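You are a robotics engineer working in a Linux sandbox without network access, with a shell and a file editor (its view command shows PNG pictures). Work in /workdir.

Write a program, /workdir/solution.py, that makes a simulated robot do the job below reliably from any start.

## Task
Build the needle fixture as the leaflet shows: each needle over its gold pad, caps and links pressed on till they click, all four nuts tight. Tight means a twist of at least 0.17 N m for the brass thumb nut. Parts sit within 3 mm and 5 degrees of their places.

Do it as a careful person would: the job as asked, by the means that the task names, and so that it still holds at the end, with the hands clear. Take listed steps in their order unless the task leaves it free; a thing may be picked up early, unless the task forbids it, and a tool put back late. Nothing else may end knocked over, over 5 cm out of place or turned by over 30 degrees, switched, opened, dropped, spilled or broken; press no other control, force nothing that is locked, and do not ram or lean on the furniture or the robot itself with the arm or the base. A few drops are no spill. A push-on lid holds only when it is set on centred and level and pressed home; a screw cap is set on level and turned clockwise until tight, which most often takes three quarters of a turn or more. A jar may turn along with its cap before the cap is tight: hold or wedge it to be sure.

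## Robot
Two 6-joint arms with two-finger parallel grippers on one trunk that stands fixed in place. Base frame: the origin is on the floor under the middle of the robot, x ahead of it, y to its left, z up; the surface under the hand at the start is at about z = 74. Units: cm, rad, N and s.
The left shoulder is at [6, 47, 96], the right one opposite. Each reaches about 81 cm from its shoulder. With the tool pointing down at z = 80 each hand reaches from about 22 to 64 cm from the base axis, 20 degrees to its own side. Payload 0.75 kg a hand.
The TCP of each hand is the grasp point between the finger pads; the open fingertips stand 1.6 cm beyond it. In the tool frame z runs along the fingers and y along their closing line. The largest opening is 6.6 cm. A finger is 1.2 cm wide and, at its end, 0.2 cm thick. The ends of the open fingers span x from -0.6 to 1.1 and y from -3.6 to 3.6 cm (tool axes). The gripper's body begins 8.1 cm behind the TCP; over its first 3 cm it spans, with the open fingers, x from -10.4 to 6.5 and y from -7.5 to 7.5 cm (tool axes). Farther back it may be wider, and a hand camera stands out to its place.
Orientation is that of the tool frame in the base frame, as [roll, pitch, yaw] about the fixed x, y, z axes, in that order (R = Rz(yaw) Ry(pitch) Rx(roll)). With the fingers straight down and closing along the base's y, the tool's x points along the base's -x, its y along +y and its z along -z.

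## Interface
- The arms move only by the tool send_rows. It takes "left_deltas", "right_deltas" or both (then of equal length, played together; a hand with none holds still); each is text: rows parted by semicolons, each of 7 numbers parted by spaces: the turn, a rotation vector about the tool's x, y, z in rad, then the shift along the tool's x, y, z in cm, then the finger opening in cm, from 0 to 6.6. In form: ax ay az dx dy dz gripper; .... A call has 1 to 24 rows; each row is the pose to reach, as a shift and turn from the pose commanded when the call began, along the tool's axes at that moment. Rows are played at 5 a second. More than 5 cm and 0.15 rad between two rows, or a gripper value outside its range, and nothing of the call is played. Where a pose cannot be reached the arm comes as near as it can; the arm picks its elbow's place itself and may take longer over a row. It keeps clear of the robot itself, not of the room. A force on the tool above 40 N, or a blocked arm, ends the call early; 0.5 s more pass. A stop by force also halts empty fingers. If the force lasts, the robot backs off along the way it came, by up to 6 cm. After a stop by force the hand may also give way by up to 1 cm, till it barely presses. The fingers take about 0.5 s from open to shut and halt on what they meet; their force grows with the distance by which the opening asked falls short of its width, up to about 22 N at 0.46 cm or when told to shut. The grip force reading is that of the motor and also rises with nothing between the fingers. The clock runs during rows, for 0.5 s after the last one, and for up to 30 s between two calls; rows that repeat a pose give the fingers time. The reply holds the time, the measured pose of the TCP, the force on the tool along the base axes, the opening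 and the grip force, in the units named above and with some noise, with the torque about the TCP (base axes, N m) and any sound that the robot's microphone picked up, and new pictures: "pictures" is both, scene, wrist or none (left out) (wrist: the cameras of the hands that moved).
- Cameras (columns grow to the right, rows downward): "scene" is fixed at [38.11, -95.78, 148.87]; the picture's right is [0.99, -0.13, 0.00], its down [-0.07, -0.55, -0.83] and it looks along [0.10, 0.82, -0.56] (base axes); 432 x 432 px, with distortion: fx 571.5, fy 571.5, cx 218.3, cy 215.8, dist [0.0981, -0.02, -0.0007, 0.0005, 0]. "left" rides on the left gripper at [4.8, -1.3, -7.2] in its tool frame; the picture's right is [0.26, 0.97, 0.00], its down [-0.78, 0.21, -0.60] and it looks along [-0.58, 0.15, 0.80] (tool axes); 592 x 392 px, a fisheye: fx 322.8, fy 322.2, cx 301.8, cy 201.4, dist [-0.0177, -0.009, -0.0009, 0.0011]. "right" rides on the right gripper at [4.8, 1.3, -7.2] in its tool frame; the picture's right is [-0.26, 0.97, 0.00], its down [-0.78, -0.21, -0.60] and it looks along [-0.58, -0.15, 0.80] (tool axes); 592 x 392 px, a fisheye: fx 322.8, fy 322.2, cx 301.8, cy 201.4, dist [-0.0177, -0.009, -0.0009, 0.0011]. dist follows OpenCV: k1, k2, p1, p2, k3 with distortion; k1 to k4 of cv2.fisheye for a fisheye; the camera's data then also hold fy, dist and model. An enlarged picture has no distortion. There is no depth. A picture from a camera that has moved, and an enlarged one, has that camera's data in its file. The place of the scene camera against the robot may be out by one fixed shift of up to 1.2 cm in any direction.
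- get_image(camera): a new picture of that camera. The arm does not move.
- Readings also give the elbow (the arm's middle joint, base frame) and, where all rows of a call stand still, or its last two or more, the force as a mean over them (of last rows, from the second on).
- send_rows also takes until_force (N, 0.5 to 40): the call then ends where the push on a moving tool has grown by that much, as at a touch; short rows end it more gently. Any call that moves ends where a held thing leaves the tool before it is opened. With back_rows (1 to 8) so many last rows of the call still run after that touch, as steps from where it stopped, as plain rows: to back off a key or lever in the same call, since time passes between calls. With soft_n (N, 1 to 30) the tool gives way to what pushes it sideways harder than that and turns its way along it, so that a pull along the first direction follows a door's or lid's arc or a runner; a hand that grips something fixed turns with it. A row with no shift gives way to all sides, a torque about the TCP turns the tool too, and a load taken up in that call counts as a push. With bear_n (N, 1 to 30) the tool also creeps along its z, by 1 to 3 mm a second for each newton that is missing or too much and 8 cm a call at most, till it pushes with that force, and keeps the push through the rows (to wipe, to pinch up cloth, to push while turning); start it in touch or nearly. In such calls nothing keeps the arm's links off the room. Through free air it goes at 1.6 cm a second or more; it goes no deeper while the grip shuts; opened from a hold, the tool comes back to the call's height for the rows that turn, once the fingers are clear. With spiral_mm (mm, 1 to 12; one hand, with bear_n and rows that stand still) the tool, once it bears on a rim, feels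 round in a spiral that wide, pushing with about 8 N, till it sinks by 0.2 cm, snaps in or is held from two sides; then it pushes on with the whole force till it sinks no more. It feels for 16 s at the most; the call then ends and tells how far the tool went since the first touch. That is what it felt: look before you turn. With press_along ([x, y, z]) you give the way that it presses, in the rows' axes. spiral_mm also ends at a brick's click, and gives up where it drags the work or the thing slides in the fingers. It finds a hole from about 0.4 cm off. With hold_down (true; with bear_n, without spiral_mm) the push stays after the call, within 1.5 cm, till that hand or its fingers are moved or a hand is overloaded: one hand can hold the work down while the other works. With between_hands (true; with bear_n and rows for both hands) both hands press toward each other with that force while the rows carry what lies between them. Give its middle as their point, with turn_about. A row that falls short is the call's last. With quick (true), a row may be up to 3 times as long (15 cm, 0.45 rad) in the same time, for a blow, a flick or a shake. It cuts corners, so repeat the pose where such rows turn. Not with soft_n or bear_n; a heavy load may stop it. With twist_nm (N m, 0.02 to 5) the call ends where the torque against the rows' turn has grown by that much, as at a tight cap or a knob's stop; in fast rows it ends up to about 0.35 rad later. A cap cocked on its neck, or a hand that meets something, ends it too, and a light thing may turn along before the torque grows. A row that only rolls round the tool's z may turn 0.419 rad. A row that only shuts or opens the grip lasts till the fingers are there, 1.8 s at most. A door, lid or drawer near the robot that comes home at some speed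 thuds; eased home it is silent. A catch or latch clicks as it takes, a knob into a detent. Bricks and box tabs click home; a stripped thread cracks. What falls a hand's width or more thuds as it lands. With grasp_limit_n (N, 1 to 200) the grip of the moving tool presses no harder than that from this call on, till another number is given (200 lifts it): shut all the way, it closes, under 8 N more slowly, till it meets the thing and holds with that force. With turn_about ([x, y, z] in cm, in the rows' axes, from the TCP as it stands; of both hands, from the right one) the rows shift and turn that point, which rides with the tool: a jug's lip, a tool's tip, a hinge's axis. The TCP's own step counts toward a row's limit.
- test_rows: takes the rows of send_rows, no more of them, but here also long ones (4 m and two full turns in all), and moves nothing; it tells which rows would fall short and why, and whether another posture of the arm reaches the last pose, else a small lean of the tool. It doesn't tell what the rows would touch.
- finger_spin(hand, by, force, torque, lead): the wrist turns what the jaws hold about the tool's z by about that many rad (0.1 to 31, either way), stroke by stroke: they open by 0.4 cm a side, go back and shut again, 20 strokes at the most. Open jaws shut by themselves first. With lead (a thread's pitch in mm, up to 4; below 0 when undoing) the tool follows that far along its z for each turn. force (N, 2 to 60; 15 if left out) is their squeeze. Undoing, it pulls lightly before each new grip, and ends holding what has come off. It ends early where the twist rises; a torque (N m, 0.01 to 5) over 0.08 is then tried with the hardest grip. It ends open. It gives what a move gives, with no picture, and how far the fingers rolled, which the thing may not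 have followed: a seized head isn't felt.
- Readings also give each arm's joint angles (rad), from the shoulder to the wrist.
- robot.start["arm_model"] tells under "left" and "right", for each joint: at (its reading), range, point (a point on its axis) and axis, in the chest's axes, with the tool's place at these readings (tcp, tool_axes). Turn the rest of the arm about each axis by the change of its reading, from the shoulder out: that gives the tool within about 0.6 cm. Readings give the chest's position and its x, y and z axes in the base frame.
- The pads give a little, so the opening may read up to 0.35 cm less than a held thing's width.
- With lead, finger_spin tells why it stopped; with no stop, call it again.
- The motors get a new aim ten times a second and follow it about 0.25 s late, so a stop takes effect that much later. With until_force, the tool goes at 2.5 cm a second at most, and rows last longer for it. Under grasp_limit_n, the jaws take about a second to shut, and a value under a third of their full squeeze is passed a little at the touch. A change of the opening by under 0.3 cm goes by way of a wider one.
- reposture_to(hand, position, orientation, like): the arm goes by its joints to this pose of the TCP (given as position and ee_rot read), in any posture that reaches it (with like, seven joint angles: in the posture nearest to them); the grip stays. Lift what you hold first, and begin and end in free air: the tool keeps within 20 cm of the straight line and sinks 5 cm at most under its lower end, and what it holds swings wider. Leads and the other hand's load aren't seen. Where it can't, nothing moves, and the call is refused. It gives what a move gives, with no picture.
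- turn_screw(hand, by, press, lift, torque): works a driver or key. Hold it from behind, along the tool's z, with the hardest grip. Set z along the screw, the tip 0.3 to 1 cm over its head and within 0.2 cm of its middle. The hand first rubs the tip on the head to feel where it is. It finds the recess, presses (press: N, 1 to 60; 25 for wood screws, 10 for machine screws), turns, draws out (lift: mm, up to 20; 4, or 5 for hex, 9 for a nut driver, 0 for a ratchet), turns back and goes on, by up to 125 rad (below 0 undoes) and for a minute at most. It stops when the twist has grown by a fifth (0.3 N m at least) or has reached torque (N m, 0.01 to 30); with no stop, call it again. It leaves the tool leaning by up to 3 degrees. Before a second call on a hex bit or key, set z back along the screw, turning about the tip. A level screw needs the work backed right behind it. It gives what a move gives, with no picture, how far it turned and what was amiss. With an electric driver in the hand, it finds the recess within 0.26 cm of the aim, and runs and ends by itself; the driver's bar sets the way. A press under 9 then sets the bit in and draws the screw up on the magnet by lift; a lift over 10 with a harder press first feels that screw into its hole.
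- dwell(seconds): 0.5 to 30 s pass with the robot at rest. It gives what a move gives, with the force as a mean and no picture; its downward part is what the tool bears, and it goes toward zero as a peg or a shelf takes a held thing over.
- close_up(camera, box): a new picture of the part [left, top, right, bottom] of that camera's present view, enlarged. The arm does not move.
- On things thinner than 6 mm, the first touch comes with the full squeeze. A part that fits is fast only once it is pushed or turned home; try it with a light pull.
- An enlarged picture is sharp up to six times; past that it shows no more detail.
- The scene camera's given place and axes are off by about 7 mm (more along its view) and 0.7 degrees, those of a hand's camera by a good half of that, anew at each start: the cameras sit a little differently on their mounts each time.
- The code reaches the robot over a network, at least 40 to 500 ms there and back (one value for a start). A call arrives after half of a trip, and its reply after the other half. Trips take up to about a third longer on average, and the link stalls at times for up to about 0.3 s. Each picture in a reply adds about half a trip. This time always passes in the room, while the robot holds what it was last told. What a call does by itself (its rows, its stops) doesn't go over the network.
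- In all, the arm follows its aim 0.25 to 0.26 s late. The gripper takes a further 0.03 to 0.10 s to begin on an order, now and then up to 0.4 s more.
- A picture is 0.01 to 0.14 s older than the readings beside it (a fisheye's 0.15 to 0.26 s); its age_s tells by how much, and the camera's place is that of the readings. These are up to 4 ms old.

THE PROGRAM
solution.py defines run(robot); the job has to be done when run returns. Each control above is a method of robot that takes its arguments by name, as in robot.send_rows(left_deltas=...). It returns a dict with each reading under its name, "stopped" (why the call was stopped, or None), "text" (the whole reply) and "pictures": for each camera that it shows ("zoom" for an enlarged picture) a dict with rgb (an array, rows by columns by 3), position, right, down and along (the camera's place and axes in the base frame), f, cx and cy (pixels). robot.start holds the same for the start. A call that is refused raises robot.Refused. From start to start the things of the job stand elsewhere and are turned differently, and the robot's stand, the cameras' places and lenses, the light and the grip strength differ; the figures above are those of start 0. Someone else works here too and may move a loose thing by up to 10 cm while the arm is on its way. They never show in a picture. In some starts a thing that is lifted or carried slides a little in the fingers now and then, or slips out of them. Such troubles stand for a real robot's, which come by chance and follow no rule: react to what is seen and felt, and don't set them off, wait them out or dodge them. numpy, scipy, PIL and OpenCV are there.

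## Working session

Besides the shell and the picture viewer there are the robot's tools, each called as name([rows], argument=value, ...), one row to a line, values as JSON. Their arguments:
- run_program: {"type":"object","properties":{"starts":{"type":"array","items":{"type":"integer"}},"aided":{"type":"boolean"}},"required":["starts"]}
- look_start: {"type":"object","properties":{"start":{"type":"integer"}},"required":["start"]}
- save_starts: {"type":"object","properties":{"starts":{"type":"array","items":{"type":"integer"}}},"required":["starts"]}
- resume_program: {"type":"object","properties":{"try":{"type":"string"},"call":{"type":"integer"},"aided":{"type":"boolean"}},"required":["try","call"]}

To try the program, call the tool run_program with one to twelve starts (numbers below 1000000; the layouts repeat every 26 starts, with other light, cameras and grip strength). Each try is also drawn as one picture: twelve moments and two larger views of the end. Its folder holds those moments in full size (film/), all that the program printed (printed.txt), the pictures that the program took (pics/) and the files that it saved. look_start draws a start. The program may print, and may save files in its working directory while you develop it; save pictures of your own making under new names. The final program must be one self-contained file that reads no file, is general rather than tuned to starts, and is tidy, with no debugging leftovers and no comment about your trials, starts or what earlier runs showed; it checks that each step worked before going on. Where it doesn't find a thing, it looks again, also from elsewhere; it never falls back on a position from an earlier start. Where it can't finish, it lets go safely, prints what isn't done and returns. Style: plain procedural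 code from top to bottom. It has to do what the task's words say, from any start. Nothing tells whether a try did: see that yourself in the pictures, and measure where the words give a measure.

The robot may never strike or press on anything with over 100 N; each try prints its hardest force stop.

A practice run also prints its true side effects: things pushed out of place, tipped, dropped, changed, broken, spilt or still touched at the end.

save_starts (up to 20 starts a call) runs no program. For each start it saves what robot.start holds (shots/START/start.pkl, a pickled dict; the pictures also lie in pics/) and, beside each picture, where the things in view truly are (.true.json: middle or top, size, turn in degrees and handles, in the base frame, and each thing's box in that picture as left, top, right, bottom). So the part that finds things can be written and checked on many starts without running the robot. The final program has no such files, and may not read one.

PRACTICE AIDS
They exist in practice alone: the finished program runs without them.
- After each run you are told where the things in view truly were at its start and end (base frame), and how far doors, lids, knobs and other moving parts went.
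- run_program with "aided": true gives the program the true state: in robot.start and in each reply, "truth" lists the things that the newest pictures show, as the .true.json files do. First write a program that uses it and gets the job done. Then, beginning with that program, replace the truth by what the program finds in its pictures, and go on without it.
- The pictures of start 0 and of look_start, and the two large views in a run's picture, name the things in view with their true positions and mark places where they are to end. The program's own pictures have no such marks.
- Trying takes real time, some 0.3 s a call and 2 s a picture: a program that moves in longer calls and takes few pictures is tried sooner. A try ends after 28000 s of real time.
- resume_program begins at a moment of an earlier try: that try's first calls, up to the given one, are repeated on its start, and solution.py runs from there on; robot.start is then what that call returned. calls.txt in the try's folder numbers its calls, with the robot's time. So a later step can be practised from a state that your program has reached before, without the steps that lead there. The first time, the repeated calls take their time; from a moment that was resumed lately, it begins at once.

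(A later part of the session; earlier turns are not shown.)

```bash
cd /workdir; cat src/10_geom.py src/20_arm.py src/30_camera.py
```

```text
# ---------------------------------------------------------------- geometry

def rot(vector):
    return cv2.Rodrigues(np.asarray(vector, float))[0]


def rot_z(angle):
    return rot([0, 0, angle])


def rot_vector(R):
    return Rotation.from_matrix(R).as_rotvec()


def frame(p=(0, 0, 0), R=None):
    T = np.eye(4)
    T[:3, 3] = p
    if R is not None:
        T[:3, :3] = R
    return T


def flat_frame(x, y, z, yaw=0.0):
    return frame((x, y, z), rot_z(yaw))


def step_frame(x):
    """The frame that shifts by x[:3] and turns by x[3:6]."""
    return frame(x[:3], rot(x[3:6]))


def frame_step(T):
    return np.r_[T[:3, 3], rot_vector(T[:3, :3])]


def shifted(T, shift):
    return frame(T[:3, 3] + shift, T[:3, :3])


def raised(T, height):
    return shifted(T, np.array([0, 0, height]))


def apply(T, points):
    return np.asarray(points, float) @ T[:3, :3].T + T[:3, 3]


def yaw_of(T):
    return np.arctan2(T[1, 0], T[0, 0])


def lean_of(T):
    return np.arccos(np.clip(T[2, 2], -1, 1))


def wrap(angle):
    return (angle + np.pi) % (2 * np.pi) - np.pi


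def squared_up(R):
    u, _, v = np.linalg.svd(np.asarray(R, float))
    return u @ v


def blend(A, B, t):
    turn = rot_vector(A[:3, :3].T @ B[:3, :3])
    return frame(A[:3, 3] + t * (B[:3, 3] - A[:3, 3]), A[:3, :3] @ rot(t * turn))


def hand_frame(tip, yaw=0.0, lean=0.0):
    """Fingertips at tip, pointing down and leaning forward along the heading yaw."""
    return frame(tip, rot_z(yaw) @ rot([0, -lean, 0]) @ np.diag([-1.0, 1.0, -1.0]))


def solve(residual, x, scale, rounds=4, step=1e-5):
    """Least squares on residual(x) = (misses, priors), trusting misses over scale less; gives x and its information."""
    x = np.array(x, float)
    for _ in range(rounds):
        misses, priors = residual(x)
        r = np.r_[misses, priors]
        weight = np.r_[1 / np.sqrt(1 + (misses / scale) ** 2), np.ones(len(priors))]
        J = np.array([(np.concatenate(residual(x + step * e)) - r) * weight / step for e in np.eye(len(x))]).T
        x = x - np.linalg.lstsq(J, r * weight, rcond=None)[0]
    return x, J.T @ J


# ---------------------------------------------------------------- arm model

def new_arm(robot, side):
    start = robot.start
    model = start["arm_model"][side]
    chest = np.array(start["chest position"], float)
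    axes = np.array(model["axis"], float)[JOINTS]
    tool = frame(np.array(model["tcp"]) + chest, squared_up(np.transpose(model["tool_axes"])))
    picture = start["pictures"][side]
    arm = {
        "side": side, "sign": 1 if side == "left" else -1,
        "zero": np.array(model["at"])[JOINTS], "range": np.array(model["range"])[JOINTS],
        "points": np.array(model["point"])[JOINTS] + chest,
        "axes": axes / np.linalg.norm(axes, axis=1, keepdims=True),
        "tool": tool, "aim": tool, "q": np.array(model["at"])[JOINTS], "grip": OPEN,
        "lens": {key: picture[key] for key in ("f", "fy", "cx", "cy", "dist", "model")},
        "size": picture["rgb"].shape[1::-1],
        "mounts": [inv(tool) @ picture_frame(picture)],
        "errors": np.zeros(len(ERROR_SPREAD)), "sights": [],
        "width": OPEN, "held": None, "adrift": True, "clicked": False,
    }
    arm["mount"] = arm["mounts"][0]
    arm["tip"] = inv(arm["mount"]) @ frame(TIP_IN_TOOL)
    return arm


def picture_frame(picture):
    axes = np.transpose([picture["right"], picture["down"], picture["along"]])
    return frame(picture["position"], squared_up(axes))


def forward(arm, q):
    """The tool's frame as the motors read it, and its Jacobian."""
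    R, t = np.eye(3), np.zeros(3)
    axes, points = np.empty((6, 3)), np.empty((6, 3))
    for j, turn in enumerate(q - arm["zero"]):
        axis, point = arm["axes"][j], arm["points"][j]
        axes[j], points[j] = R @ axis, R @ point + t
        Q = rot(axis * turn)
        t, R = t + R @ (point - Q @ point), R @ Q
    T = frame(t, R) @ arm["tool"]
    return T, np.r_[np.cross(axes, T[:3, 3] - points).T, axes.T]


def true_camera(arm, q, errors=None):
    """The camera's true frame: joint offsets, sag, the camera's mount and the arm's foot."""
    e = arm["errors"] if errors is None else errors
    T, J = forward(arm, q + e[:6])
    sag = J @ (np.r_[0, e[17:21], 0] * J[2] / 30)
    T = frame(T[:3, 3] + sag[:3], rot(sag[3:]) @ T[:3, :3])
    lean = rot([e[15], e[16], 0])
    shoulder = arm["points"][1]
    return frame(shoulder - lean @ shoulder + e[12:15], lean) @ T @ step_frame(e[6:12]) @ arm["mount"]


def true_tip(arm, q=None):
    """The frame midway between the fingertips, with the tool's axes."""
    return true_camera(arm, arm["q"] if q is None else q) @ arm["tip"]


def rough_joints(arm, tips):
    """Joint readings, elbow up, for any number of fingertip frames, from the lengths of the links."""
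    e = arm["errors"]
    tools = tips @ inv(step_frame(e[6:12]) @ arm["mount"] @ arm["tip"])
    shoulder, elbow, wrist = arm["points"][[1, 2, 4]]
    upper, fore, hand = np.linalg.norm([elbow - shoulder, wrist - elbow, arm["tool"][:3, 3] - wrist], axis=1)
    x, y, z = np.moveaxis(tools[..., :3, 3] - tools[..., :3, 2] * hand - shoulder - e[12:15], -1, 0)
    span = np.sqrt(x * x + y * y + z * z)
    bend = np.arccos(np.clip((span ** 2 - upper ** 2 - fore ** 2) / (2 * upper * fore), -1, 1))
    tilt = np.arccos(z / span) - np.arctan2(fore * np.sin(bend), upper + fore * np.cos(bend))
    offset = np.arccos((elbow - shoulder)[2] / upper) - arm["zero"][1]
    heading = np.arctan2(y, x)
    side = np.stack([-np.sin(heading), np.cos(heading), 0 * x], axis=-1)
    sine = np.sin(tilt + bend)
    along = np.stack([sine * np.cos(heading), sine * np.sin(heading), np.cos(tilt + bend)], axis=-1)
    along, side, up = [(v[..., None] * tools[..., :3, :3]).sum(axis=-2) for v in (along, side, np.cross(along, side))]
    return np.stack([heading * arm["axes"][0, 2], tilt - offset, bend + offset,
                     arm["sign"] * np.arctan2(-side[..., 2], -up[..., 2]), np.arccos(np.clip(along[..., 2], -1, 1)),
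                     arm["sign"] * np.arctan2(-along[..., 1], -along[..., 0])], axis=-1) - e[:6]


def read_joints(arm, T, q):
    """Joint angles near q at which the motors read the tool frame T."""
    for _ in range(3):
        T0, J = forward(arm, q)
        q = q + np.linalg.solve(J, np.r_[T[:3, 3] - T0[:3, 3], rot_vector(T[:3, :3] @ T0[:3, :3].T)])
    return q


def joints_for(arm, tip, near=None):
    """Joint readings that truly put the fingertips at the frame tip, or None."""
    q = rough_joints(arm, tip) if near is None else near
    for _ in range(12 if margin_of(arm, q) > -0.3 else 0):
        T = true_tip(arm, q)
        tool, J = forward(arm, q)
        turn = rot_vector(tip[:3, :3] @ T[:3, :3].T)
        shift = tip[:3, 3] - T[:3, 3] - np.cross(turn, T[:3, 3] - tool[:3, 3])
        change = np.linalg.lstsq(J, np.r_[shift, turn], rcond=None)[0]
        q = q + change * min(1.0, 0.3 / (np.abs(change).max() + 1e-9))
        if np.abs(change).max() < 1e-4:
            return q
    return None


def margin_of(arm, q):
    """How far the joints are from their stops and from a straight elbow or wrist, in rad."""
    if q is None:
        return -1.0
    low = np.maximum(arm["range"][:, 0] + 0.08, [-9, -9, 0.55, -1.9, 0.3, -9])
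    high = np.minimum(arm["range"][:, 1] - [0, 0.01, 0, 0, 0.05, 0.08], [9, 9, 9, 1.9, 9, 9])
    return np.minimum(q - low, high - q).min(axis=-1)


# ---------------------------------------------------------------- moving

def take_reply(arm, reply):
    side = arm["side"]
    tool = frame(reply[side + "_position"], Rotation.from_euler("xyz", reply[side + "_ee_rot"]).as_matrix())
    q = np.array(reply[side + "_joint angles"])[JOINTS]
    T, J = forward(arm, q)
    miss = np.r_[tool[:3, 3] - T[:3, 3], rot_vector(tool[:3, :3] @ T[:3, :3].T), np.zeros(6)]
    weight = np.repeat([100, 1500, 1000, 1000], 3)
    arm["q"] = q + np.linalg.lstsq(np.r_[J, np.eye(6)] * weight[:, None], miss * weight, rcond=None)[0]
    arm["width"] = reply[side + "_grip_width"]
    arm["clicked"] |= "snap" in reply["text"] or "click" in reply["text"]
    arm["reply"] = reply  #D
    if reply["stopped"]:
        arm.update(aim=tool, adrift=True)


def lead(arm, q, way):
    """The command that makes the joints pass q against friction; way runs from -1 to 1 for each."""
    lag = (LAG_LOW + LAG_HIGH) / 2 + way * (LAG_HIGH - LAG_LOW) / 2
    lag[1] *= abs(forward(arm, q)[1][2, 1])
    return q + lag


def send(robot, arm, steps, grips, **options):
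    """Sends rows of a shift and a turn each; gives the reason if the call stopped early."""
    rows = [np.r_[step[3:].round(3), step[:3].round(2), round(float(grip), 2)] for step, grip in zip(steps, grips)]
    text = ";".join(" ".join("%.3f" % value for value in row) for row in rows)
    reply = robot.send_rows(**{arm["side"] + "_deltas": text}, pictures="none", **options)
    arm["aim"] = arm["aim"] @ frame(rows[-1][3:6], rot(rows[-1][:3]))
    arm["grip"] = rows[-1][6]
    take_reply(arm, reply)
    return reply["stopped"]


def play(robot, arm, commands, grip=None):
    """Sends joint commands; grip is one opening or one for each of them."""
    grips = np.broadcast_to(arm["grip"] if grip is None else grip, len(commands))
    for first in range(0, len(commands), 24):
        steps = [frame_step(inv(arm["aim"]) @ forward(arm, q)[0]) for q in commands[first:first + 24]]
        stopped = send(robot, arm, steps, grips[first:])
        if stopped:
            raise RuntimeError(stopped)


def take_command(robot, arm, q):
    """Commands a pose outright, so that the rows that follow start from a known one."""
    T = forward(arm, lead(arm, q, 0))[0]
    angles = Rotation.from_matrix(T[:3, :3]).as_euler("xyz")
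    reply = robot.reposture_to(hand=arm["side"], position=T[:3, 3].tolist(), orientation=angles.tolist(),
                               like=np.insert(q, 2, 0).tolist())
    arm.update(aim=T, adrift=False)
    take_reply(arm, reply)


def commands_along(arm, path, stride, swing=0.13):
    """Rows through the joint path, no longer than stride (cm) and swing (rad)."""
    out = []
    for a, b in zip(path, path[1:]):
        frames = [forward(arm, a + (b - a) * t)[0] for t in np.linspace(0, 1, 5)]
        steps = np.array([frame_step(inv(A) @ B) for A, B in zip(frames, frames[1:])])
        shift, turn = np.linalg.norm(steps[:, :3], axis=1).max(), np.linalg.norm(steps[:, 3:], axis=1).max()
        count = int(np.ceil(max(4 * shift / stride, 4 * turn / swing, 1e-6)))
        way = np.clip((b - a) / 0.002, -1, 1)
        out += [lead(arm, a + (b - a) * (i + 1) / count, way) for i in range(count)]
    return out


def follow(robot, arm, path, stride=4.0, grip=None):
    """Moves from where the arm is through the joint path, and eases off at its end."""
    commands = commands_along(arm, [arm["q"]] + list(path), stride)
    eased = (commands[-1] + lead(arm, path[-1], 0)) / 2
    play(robot, arm, commands + [commands[-1], eased], grip)


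# ---------------------------------------------------------------- pictures

def project(view, points):
    """Pixels of points given in the frame in which view["frame"] is the camera."""
    T = view["frame"]
    X = (np.atleast_2d(points) - T[:3, 3]) @ T[:3, :3]
    if view.get("model") == "fisheye":
        radius = np.hypot(X[:, 0], X[:, 1]) + 1e-9
        angle = np.arctan2(radius, X[:, 2])
        bent = np.polyval(np.r_[view["dist"][::-1], 1], np.minimum(angle, 1.3) ** 2) * angle
        plane = X[:, :2] * (bent / radius)[:, None]
    else:
        plane = X[:, :2] / np.maximum(X[:, 2:], 1e-3)
    return plane * [view["f"], view.get("fy", view["f"])] + [view["cx"], view["cy"]]


def seen_from(view, T):
    return dict(view, frame=T)


def inside(view, pixels, border=4):
    height, width = view["rgb"].shape[:2]
    return (pixels.min(axis=-1) > border) & (pixels[..., 0] < width - border) & (pixels[..., 1] < height - border)


def sample(image, pixels):
    pixels = np.clip(pixels, -1e4, 1e4).astype(np.float32)
    return cv2.remap(image, pixels[..., 0], pixels[..., 1], cv2.INTER_LINEAR, borderMode=cv2.BORDER_REPLICATE)


def look(robot, arm, points=None, least=50):
    """A picture from the hand's camera, enlarged to hold the given points."""
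    if points is None:
        picture = robot.get_image(camera=arm["side"])["pictures"][arm["side"]]
    else:
        pixels = project(dict(arm["lens"], frame=true_camera(arm, arm["q"])), points)
        size = np.array(arm["size"])
        pixels = np.clip(pixels, 0, size)
        half = np.clip(np.ptp(pixels, axis=0).max() / 2, least, size.min() / 2 - 1)
        middle = np.clip((pixels.min(axis=0) + pixels.max(axis=0)) / 2, half, size - half)
        box = np.r_[middle - half, middle + half].round().astype(int).tolist()
        picture = robot.close_up(camera=arm["side"], box=box)["pictures"]["zoom"]
    read = picture_frame(picture)
    if len(arm["mounts"]) < 8:
        arm["mounts"].append(inv(forward(arm, arm["q"])[0]) @ read)
        arm["mount"] = frame(np.median([T[:3, 3] for T in arm["mounts"]], axis=0),
                             squared_up(sum(T[:3, :3] for T in arm["mounts"])))
    arm["q"] = read_joints(arm, read @ inv(arm["mount"]), arm["q"])
    return new_view(picture, arm, true_camera(arm, arm["q"]))


def new_view(picture, arm, camera):
    view = {key: picture[key] for key in ("rgb", "f", "fy", "cx", "cy", "dist", "model") if key in picture}
    view.update(read=picture_frame(picture), q=arm["q"], frame=camera, tip=arm["tip"], width=arm["width"])
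    view["clear"] = clear_of_fingers(view)
    return view


def finger_points(points, side, width):
    return np.array(points) * [1, side, 1] + [0, side * width / 2, 0]


def clear_of_fingers(view):
    """For each pixel, the angle to the nearest finger or border of the picture."""
    mask = np.zeros(view["rgb"].shape[:2], np.uint8)
    own = seen_from(view, inv(view["tip"]))
    for side in (-1, 1):
        for hull in FINGER_HULLS:
            corners = finger_points(hull, side, view["width"])
            cloud = corners[:, None] + np.linspace(0, 1, 6)[:, None, None, None] * (corners - corners[:, None])
            pixels = np.clip(project(own, cloud.reshape(-1, 3)), -4000, 4000)
            cv2.fillConvexPoly(mask, cv2.convexHull(pixels.astype(np.int32)), 1)
    mask[[0, -1]] = mask[:, [0, -1]] = 1
    return cv2.distanceTransform(1 - mask, cv2.DIST_L2, 3) / view["f"]


def shown(view, pixels, margin=0.012):
    return sample(view["clear"], pixels if pixels.ndim == 3 else pixels[None]).reshape(pixels.shape[:-1]) > margin


def softened(view, blur):
    return cv2.GaussianBlur(view["rgb"].astype(np.float32), (0, 0), blur)


def cut_out(view, centre, radius, scale):
    """The view turned to centre and cut to radius around it, at scale pixels a cm."""
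    eye = view["frame"][:3, 3]
    distance = np.linalg.norm(centre - eye)
    along = (centre - eye) / distance
    down = np.cross(along, view["frame"][:3, 0])
    down /= np.linalg.norm(down)
    half = int(radius * scale)
    cut = {"frame": frame(eye, np.c_[np.cross(down, along), down, along]), "f": scale * distance, "cx": half, "cy": half}
    v, u = np.mgrid[-half:half + 1, -half:half + 1] / scale
    pixels = project(view, apply(cut["frame"], np.c_[u.ravel(), v.ravel(), np.full(u.size, distance)]))
    pixels = pixels.reshape(u.shape + (2,))
    shrink = np.linalg.norm(pixels[half, half + 1] - pixels[half, half])
    cut["rgb"] = sample(softened(view, 0.3 + 0.4 * shrink), pixels)
    cut["clear"] = sample(view["clear"], pixels)
    cut["clear"][[0, -1]] = cut["clear"][:, [0, -1]] = 0
    return dict(cut, smooth=softened(cut, 0.7), least=view.get("least", 0.8))


def from_above(view, low, high, z, scale):
    """The picture laid on the level plane at z; rows run along x and columns along y."""
    x, y = np.meshgrid(np.arange(low[0], high[0], 1 / scale), np.arange(low[1], high[1], 1 / scale), indexing="ij")
    pixels = project(view, np.c_[x.ravel(), y.ravel(), np.full(x.size, z)]).reshape(x.shape + (2,))
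    return sample(view["rgb"], pixels), pixels


def line(a, b, spacing=0.15, trim=0.06):
    """Points along an edge, each with its direction."""
    a, b = np.array(a, float), np.array(b, float)
    length = np.linalg.norm(b - a)
    t = np.linspace(trim / length, 1 - trim / length, max(2, int(length / spacing)))[:, None]
    return np.c_[a + (b - a) * t, np.tile((b - a) / length, (len(t), 1))]


def find_edges(view, edges, reach):
    """For each model point, the best edge in the picture within reach pixels across it."""
    pixels = project(view, edges[:, :3])
    along = project(view, edges[:, :3] + 0.01 * edges[:, 3:]) - pixels
    along /= np.linalg.norm(along, axis=1, keepdims=True) + 1e-12
    across = np.c_[-along[:, 1], along[:, 0]]
    offsets = np.arange(-reach - 2, reach + 2.1, 0.5)
    spots = pixels[:, None] + offsets[:, None] * across[:, None]
    profile = sum(sample(view["smooth"], spots + k * along[:, None]) for k in (-1.5, 0, 1.5)) / 3
    slope = np.linalg.norm(profile[:, 4:] - profile[:, :-4], axis=2) / np.sqrt(40 + profile[:, 2:-2].mean(axis=2))
    offsets, middle = offsets[3:-3], slope[:, 1:-1]
    peak = (middle >= slope[:, 2:]) & (middle > slope[:, :-2])
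    best = (np.sqrt(middle) * peak * np.exp(-0.5 * (offsets / reach) ** 2)).argmax(axis=1)
    rows = np.arange(len(best))
    before, top, after = slope[rows, best], slope[rows, best + 1], slope[rows, best + 2]
    offset = offsets[best] + 0.25 * (after - before) / (2 * top - before - after + 1e-6) * peak[rows, best]
    found = peak[rows, best] & (top > EDGE_SLOPE) & inside(view, pixels)
    return pixels + offset[:, None] * across, across, found
```

```bash
cd /workdir; cat src/05_dots.py | cut -c1-200; cat src/40_calibrate.py src/45_start.py
```

```text
# Solder dots printed on the base, in hundredths of a cm from its middle.
DOTS = np.reshape([
    -689, 462, -615, -29, -600, -382, -572, 622, -565, 133, -556, 20, -545, -93, -532, 502, -515,
    -110, -512, 50, -482, -11, -473, -237, -472, -544, -466, 940, -465, -344, -435, 48, -422, -695,
    -416, 62, -406, -455, -390, -572, -378, 778, -357, -866, -342, -4, -336, -800, -333, 382, -329,
    121, -328, -354, -326, -456, -319, -375, -304, -839, -304, -623, -298, 792, -295, -28, -255,
    703, -245, 26, -231, 538, -219, -186, -213, -940, -205, -396, -204, 410, -199, 435, -198, -252,
    -197, -732, -185, 304, -162, -364, -152, -137, -152, -567, -138, 844, -122, -550, -113, 59,
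    -110, -909, -95, -464, -87, 850, -81, 132, -63, 6, -49, -297, -46, -940, -33, 27, -15, 93, -15,
    -819, 4, -610, 20, -640, 43, -719, 45, -611, 54, 247, 78, -238, 82, 118, 85, 200, 87, 292, 87,
    -480, 88, 775, 115, 332, 116, 622, 121, -793, 127, -554, 127, -408, 128, -281, 131, -453, 139,
    230, 145, 586, 153, -371, 157, -107, 178, 372, 182, 310, 187, -584, 202, -354, 261, -441, 274,
    -906, 281, 409, 321, -747, 333, 732, 335, 476, 335, -210, 336, 142, 337, -37, 354, 419, 382,
    -197, 392, 556, 403, 895, 409, -719, 411, -400, 413, -750, 415, 303, 418, -98, 420, 589, 422,
    63, 454, -394, 466, -596, 467, -533, 481, 706, 483, -757, 483, 532, 534, -628, 545, 877, 551,
    -20, 569, -638, 574, -299, 591, 306, 596, 551, 599, 448, 605, -529, 619, 388, 622, 548, 648,
    592, 652, 801, 674, 941,
], (-1, 2)) / 100
DOTS = np.c_[DOTS, np.zeros(len(DOTS))]


# ---------------------------------------------------------------- the base as a measure

def find_dots(view, scale=30):
    """Bright dots on the blue plate, for a view whose frame is given in the base's axes."""
    low, high = -PLATE_HALF - 1.5, PLATE_HALF + 1.5
    image, pixels = from_above(view, low, high, 0, scale)
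    light = image[..., 0] * np.float32(0.6) + image[..., 1] * np.float32(0.4)
    blob = cv2.GaussianBlur(light, (0, 0), 1.5) - cv2.GaussianBlur(light, (0, 0), 3.5)
    light = cv2.GaussianBlur(light, (0, 0), 1.2)
    ring = cv2.circle(np.zeros((13, 13), np.uint8), (6, 6), 6, 1, 1)
    ground = cv2.medianBlur(image, 15).astype(int)
    dot = ((blob == cv2.dilate(blob, np.ones((5, 5)))) & (blob > 2) & (light - cv2.dilate(light, ring) > 6)
           & (ground[..., 2] > ground[..., 0] + 15) & inside(view, pixels))
    i, j = np.nonzero(dot[1:-1, 1:-1])
    i, j = i + 1, j + 1
    di = (blob[i + 1, j] - blob[i - 1, j]) / (4 * blob[i, j] - 2 * blob[i + 1, j] - 2 * blob[i - 1, j] + 1e-6)
    dj = (blob[i, j + 1] - blob[i, j - 1]) / (4 * blob[i, j] - 2 * blob[i, j + 1] - 2 * blob[i, j - 1] + 1e-6)
    points = np.c_[low[0] + (i + di) / scale, low[1] + (j + dj) / scale, np.zeros(len(i))]
    return points, project(view, points)


def match_dots(points, slack, turns, scales):
    """The pairs of seen and printed dots that most agree on one shift."""
    best = (np.zeros(0, int), np.zeros(0, int))
    middle = points.mean(axis=0)
    for turn in turns:
        for scale in scales:
            shifts = (DOTS[None] - (scale * (points - middle) @ rot_z(turn).T + middle)[:, None])[..., :2]
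            i, j = np.nonzero(np.abs(shifts).max(axis=2) < slack)
            if len(i) <= len(best[0]):
                continue
            tree = cKDTree(shifts[i, j])
            agree = tree.query_ball_point(tree.data[tree.query_ball_point(tree.data, 0.13, return_length=True).argmax()], 0.16)
            if len(agree) > len(best[0]):
                best = (i[agree], j[agree])
    return best


def sight_plate(view, plate, rough=False):
    """The camera's frame in the base's axes, measured from the dots, with its information; or None."""
    prior = T = inv(plate) @ view["frame"]
    spread = np.repeat([2.0, 0.08] if rough else [0.5, 0.01], 3)
    points, pixels = find_dots(seen_from(view, T))
    if len(points) < 6:
        return None
    if rough:
        i, j = match_dots(points, 3.0, np.radians(np.arange(-9, 9.1, 1.5)), (0.92, 0.96, 1.0, 1.04, 1.08))
    else:
        i, j = match_dots(points, 0.7, np.radians([0, -1, 1]), (1.0,))
    for tolerance in (0.3, 0.2, 0.12, 0.08) if rough else (0.15, 0.08):
        if len(i) < 6:
            return None

        def miss(x):
            moved = T @ step_frame(x)
            error = project(seen_from(view, moved), DOTS[j]) - pixels[i]
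            return error.ravel() / 0.3, frame_step(inv(prior) @ moved) / spread

        x, information = solve(miss, np.zeros(6), 30 * tolerance, rounds=5)
        T = T @ step_frame(x)
        points, pixels = find_dots(seen_from(view, T)) if rough else (points, pixels)
        if not len(points):
            return None
        gaps = np.linalg.norm(project(seen_from(view, T), DOTS)[None] - pixels[:, None], axis=2)
        size = view["f"] / np.linalg.norm(points - T[:3, 3], axis=1)
        i = np.nonzero(gaps.min(axis=1) < tolerance * size)[0]
        j = gaps.argmin(axis=1)[i]
    if len(i) < (18 if rough else 7):
        return None
    return {"frame": T, "information": information, "count": len(i), "read": view["read"], "q": view["q"]}


def refit(bench, arm, move_plate):
    """Fits the arm's errors, and the base's place if asked, to all the arm's sights of the base."""
    plate = bench["plate"]
    sights = arm["sights"][:12] + arm["sights"][12:][-12:]
    joints = [read_joints(arm, s["read"] @ inv(arm["mount"]), s["q"]) for s in sights]
    weights = [np.linalg.cholesky(inv(inv(s["information"]) + np.diag(ARM_NOISE ** 2))).T for s in sights]
    count = len(ERROR_SPREAD)

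    def placed(x):
        return plate @ flat_frame(x[count], x[count + 1], 0, x[count + 2])

    def miss(x):
        parts = []
        for sight, q, weight in zip(sights, joints, weights):
            where = placed(x) if sight["plate"] is plate else sight["plate"]
            parts.append(weight @ frame_step(inv(where @ sight["frame"]) @ true_camera(arm, q, x[:count])))
        return np.concatenate(parts), np.r_[x[:count] / ERROR_SPREAD, x[count:] / (3.0 if move_plate else 1e-4)]

    x, _ = solve(miss, np.r_[arm["errors"], 0, 0, 0], 8.0, rounds=4 if len(sights) < 5 else 2)
    arm["errors"] = x[:count]
    plate[:] = placed(x)
    arm["reach"] = upright_reach(arm, plate[:3, 3])


def find_plate(views):
    """The base's rough frame: the place and turn at which a plate covers the most blue."""
    low, high, scale = np.array([20, -50]), np.array([85, 50]), 2
    blue = 0
    for view in views:
        image, pixels = from_above(view, low, high, PLATE_TOP, scale)
        r, g, b = image.astype(int).transpose(2, 0, 1)
        blue = blue + shown(view, pixels) * np.where((b > 1.6 * r + 10) & (b > 1.15 * g), 1.0, -0.4)
    blue = np.clip(blue, -0.4, 1).astype(np.float32)
    best = (0.3, None)
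    for yaw in np.radians(np.arange(-88, 90, 4)):
        x, y = np.mgrid[-30:31, -30:31] / scale
        local = np.abs(np.stack([x, y], axis=2) @ rot_z(yaw)[:2, :2])
        within = (local < PLATE_HALF).all(axis=2)
        rim = (local < PLATE_HALF + 1.5).all(axis=2) & ~within
        score = cv2.filter2D(blue, -1, ((within * 1.0 - rim) / within.sum()).astype(np.float32))
        if score.max() > best[0]:
            i, j = np.unravel_index(score.argmax(), score.shape)
            best = (score.max(), flat_frame(low[0] + i / scale, low[1] + j / scale, PLATE_TOP, yaw))
    return best[1]


def plate_corners(plate, extra=0.0, z=0.0):
    x, y = PLATE_HALF + extra
    return apply(plate, [[x, y, z], [-x, y, z], [-x, -y, z], [x, -y, z]])


# ---------------------------------------------------------------- the fingers as a measure

def measure_fingers(arm, view):
    """Finds the fingertips' frame against the camera from the outline of the open fingers."""
    view = dict(view, smooth=softened(view, 0.8))
    edges = []
    for side in (-1, 1):
        near, far, outer, back, front = finger_points(FINGER_OUTLINE, side, view["width"])
        edges += [line(near, far, 0.06), line(outer, (outer + back) / 2, 0.08), line(far, front, 0.12)]
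    edges = np.concatenate(edges)
    nominal = inv(frame(TIP_IN_TOOL)) @ arm["mount"]
    dark = cv2.GaussianBlur(np.log(view["smooth"].mean(axis=2) + 10), (0, 0), 3.0)
    centres = np.array([finger_points([[0, 0.3, -1.0]], np.sign(e[1]), view["width"])[0] for e in edges])

    def contrast(shift):
        own = seen_from(view, shifted(nominal, shift))
        pixels = project(own, edges[:, :3])
        along = project(own, edges[:, :3] + 0.01 * edges[:, 3:]) - pixels
        across = along[:, ::-1] * [-1, 1] / np.linalg.norm(along, axis=1, keepdims=True)
        across *= np.sign(((pixels - project(own, centres)) * across).sum(axis=1))[:, None]
        sides = sample(dark, np.array([pixels + 5 * across, pixels - 5 * across]))
        return np.clip(sides[0] - sides[1], -0.7, 0.7).mean()

    grid = np.mgrid[-1.2:1.3:0.2, -1.0:1.1:0.2, -1.5:1.6:0.25].reshape(3, -1).T
    T = shifted(nominal, max(grid, key=contrast))
    for reach in (14, 8, 4, 2):
        pixels, across, found = find_edges(seen_from(view, T), edges, reach)

        def miss(x):
            moved = step_frame(x) @ T
            error = ((project(seen_from(view, moved), edges[found, :3]) - pixels[found]) * across[found]).sum(axis=1)
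            off = np.r_[moved[:3, 3] - nominal[:3, 3], rot_vector(moved[:3, :3] @ nominal[:3, :3].T)]
            return error, off / np.repeat([0.6, 0.005], 3)

        x, _ = solve(miss, np.zeros(6), reach / 4)
        share = (np.abs(miss(x)[0]) < 1.0).sum() / len(edges)
        T = step_frame(x) @ T
    if share > 0.6:
        arm["tip"] = inv(T)
    return share > 0.6


# ---------------------------------------------------------------- getting about

def heading_to(arm, point):
    offset = np.asarray(point)[:2] - arm["points"][1, :2]
    return np.arctan2(offset[1], offset[0])


def reach_to(arm, point):
    return np.linalg.norm(np.asarray(point)[:2] - arm["points"][1, :2])


def viewpoint(arm, target, distance, ahead, lean=0.0, turn=0.0, roll=0.0):
    """The fingertips' frame from which the camera sees target so far off, at an angle ahead of the fingers."""
    hand = hand_frame((0, 0, 0), heading_to(arm, target) + turn, lean) @ frame(R=rot([roll, 0, 0]))
    camera = inv(arm["tip"])[:3, 3]
    way = np.array([-np.sin(ahead), -camera[1] / 10, np.cos(ahead)])
    return shifted(hand, target - hand[:3, :3] @ (camera + distance * way))


def straight_path(arm, q, tip):
    """Joint angles along the straight line from where q puts the fingertips to the frame tip."""
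    start, path = true_tip(arm, q), []
    step = frame_step(inv(start) @ tip)
    count = int(max(np.linalg.norm(step[:3]) / 2.5, np.linalg.norm(step[3:]) / 0.2)) + 1
    for t in np.linspace(0, 1, count + 1)[1:]:
        q = joints_for(arm, blend(start, tip, t), q)
        if margin_of(arm, q) < -0.25:
            raise RuntimeError("out of the %s arm's reach" % arm["side"])
        path.append(q)
    return path


def glide(robot, arm, tip, stride=2.5, grip=None):
    follow(robot, arm, straight_path(arm, arm["q"], tip), stride, grip)


def lifted(tip):
    return raised(tip, max(0.0, CARRY - tip[2, 3]))


def move_over(robot, arm, tip, grip=None):
    """Goes up, across and down to tip."""
    path = straight_path(arm, arm["q"], lifted(true_tip(arm)))
    if arm["adrift"]:
        follow(robot, arm, path)
        take_command(robot, arm, arm["q"])
        path = [arm["q"]]
    ends = [path[-1], joints_for(arm, lifted(tip))]
    if ends[1] is None:
        raise RuntimeError("out of the %s arm's reach" % arm["side"])
    for t in np.linspace(0, 1, int(np.abs(ends[1] - ends[0]).max() / 0.5) + 2)[1:-1]:
        q = ends[0] + t * (ends[1] - ends[0])
        higher = joints_for(arm, lifted(true_tip(arm, q)), q)
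        path.append(higher if margin_of(arm, higher) > 0 else q)
    follow(robot, arm, path + [ends[1]] + straight_path(arm, ends[1], tip), 4.0, grip)


def home_of(arm):
    place = np.array([28, 38 * arm["sign"], 98])
    return hand_frame(place, heading_to(arm, place))


def send_home(robot, arms):
    for arm in arms:
        if np.linalg.norm((true_tip(arm) - home_of(arm))[:3, 3]) > 5:
            move_over(robot, arm, home_of(arm))


def call_on(robot, bench, arm):
    """Gets the other arm out of this one's way."""
    send_home(robot, [other for other in bench["arms"] if other is not arm])
    return arm


def nearest_arm(bench, point):
    return min(bench["arms"], key=lambda arm: reach_to(arm, point))


def view_from(robot, arm, target, distance, ahead, lean=0.0, turn=0.0, roll=0.0):
    """Takes the camera to a viewpoint, leaning further if it is out of reach."""
    for more in np.radians([0, 8, 16, 24, 32, 40, 48]):
        tip = viewpoint(arm, target, distance, ahead, lean + more, turn, roll)
        tip = lifted(tip)
        if margin_of(arm, joints_for(arm, tip)) > 0.02:
            move_over(robot, arm, tip, OPEN)
            return True
    return False


# ---------------------------------------------------------------- finding the base, and each arm's errors

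def start_view(robot, arm):
    picture = robot.start["pictures"][arm["side"]]
    return new_view(picture, arm, picture_frame(picture))


def add_sight(bench, arm, view, rough=False):
    sight = sight_plate(view, bench["plate"], rough)
    if sight is not None:
        arm["sights"].append(dict(sight, plate=bench["plate"]))
    return sight


def locate_base(robot, bench, arm, guess):
    """Finds the base near guess by its colour and then by its dots."""
    for distance, lean, turn in ((36, 0.0, 0.0), (32, 0.3, -0.4), (40, 0.2, 0.4)):
        if not view_from(robot, arm, guess, distance, 0.55, lean, turn):
            continue
        plate = find_plate([look(robot, arm)])
        if plate is None:
            continue
        guess = plate[:3, 3]
        view = look(robot, arm, plate_corners(plate))
        for turn in np.radians([0, 15, -15, 180, 90, -90]):
            sight = sight_plate(view, plate @ frame(R=rot_z(turn)), rough=True)
            if sight is not None:
                seen = view["frame"] @ inv(sight["frame"])
                bench["plate"] = flat_frame(seen[0, 3], seen[1, 3], PLATE_TOP, yaw_of(seen))
                arm["sights"].append(dict(sight, plate=bench["plate"]))
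                refit(bench, arm, True)
                return True
    return False


def calibrate(robot, bench, arm, move_plate, count):
    """Looks at the base from several sides and fits the arm's errors to what is seen; gives the views that counted."""
    views = []
    for pose in CALIBRATION_VIEWS:
        if len(views) < count and view_from(robot, arm, bench["plate"][:3, 3], *pose):
            view = look(robot, arm, plate_corners(bench["plate"], -1.0))
            if add_sight(bench, arm, view, rough=len(arm["sights"]) < 3) or add_sight(bench, arm, view, rough=True):
                views.append(view)
                refit(bench, arm, move_plate)
    return views


def look_down(robot, arm, target, turn=0.0):
    """A wide picture of the table round target, or None if the arm can't get over it."""
    if not view_from(robot, arm, np.r_[target[:2], TABLE], 34, 0.33, 0.0, turn):
        return None
    camera = inv(arm["tip"])[:3, 3]
    return dict(look(robot, arm, apply(true_tip(arm), [camera + [-0.4, -0.13, 1]]), least=140), target=target)
```

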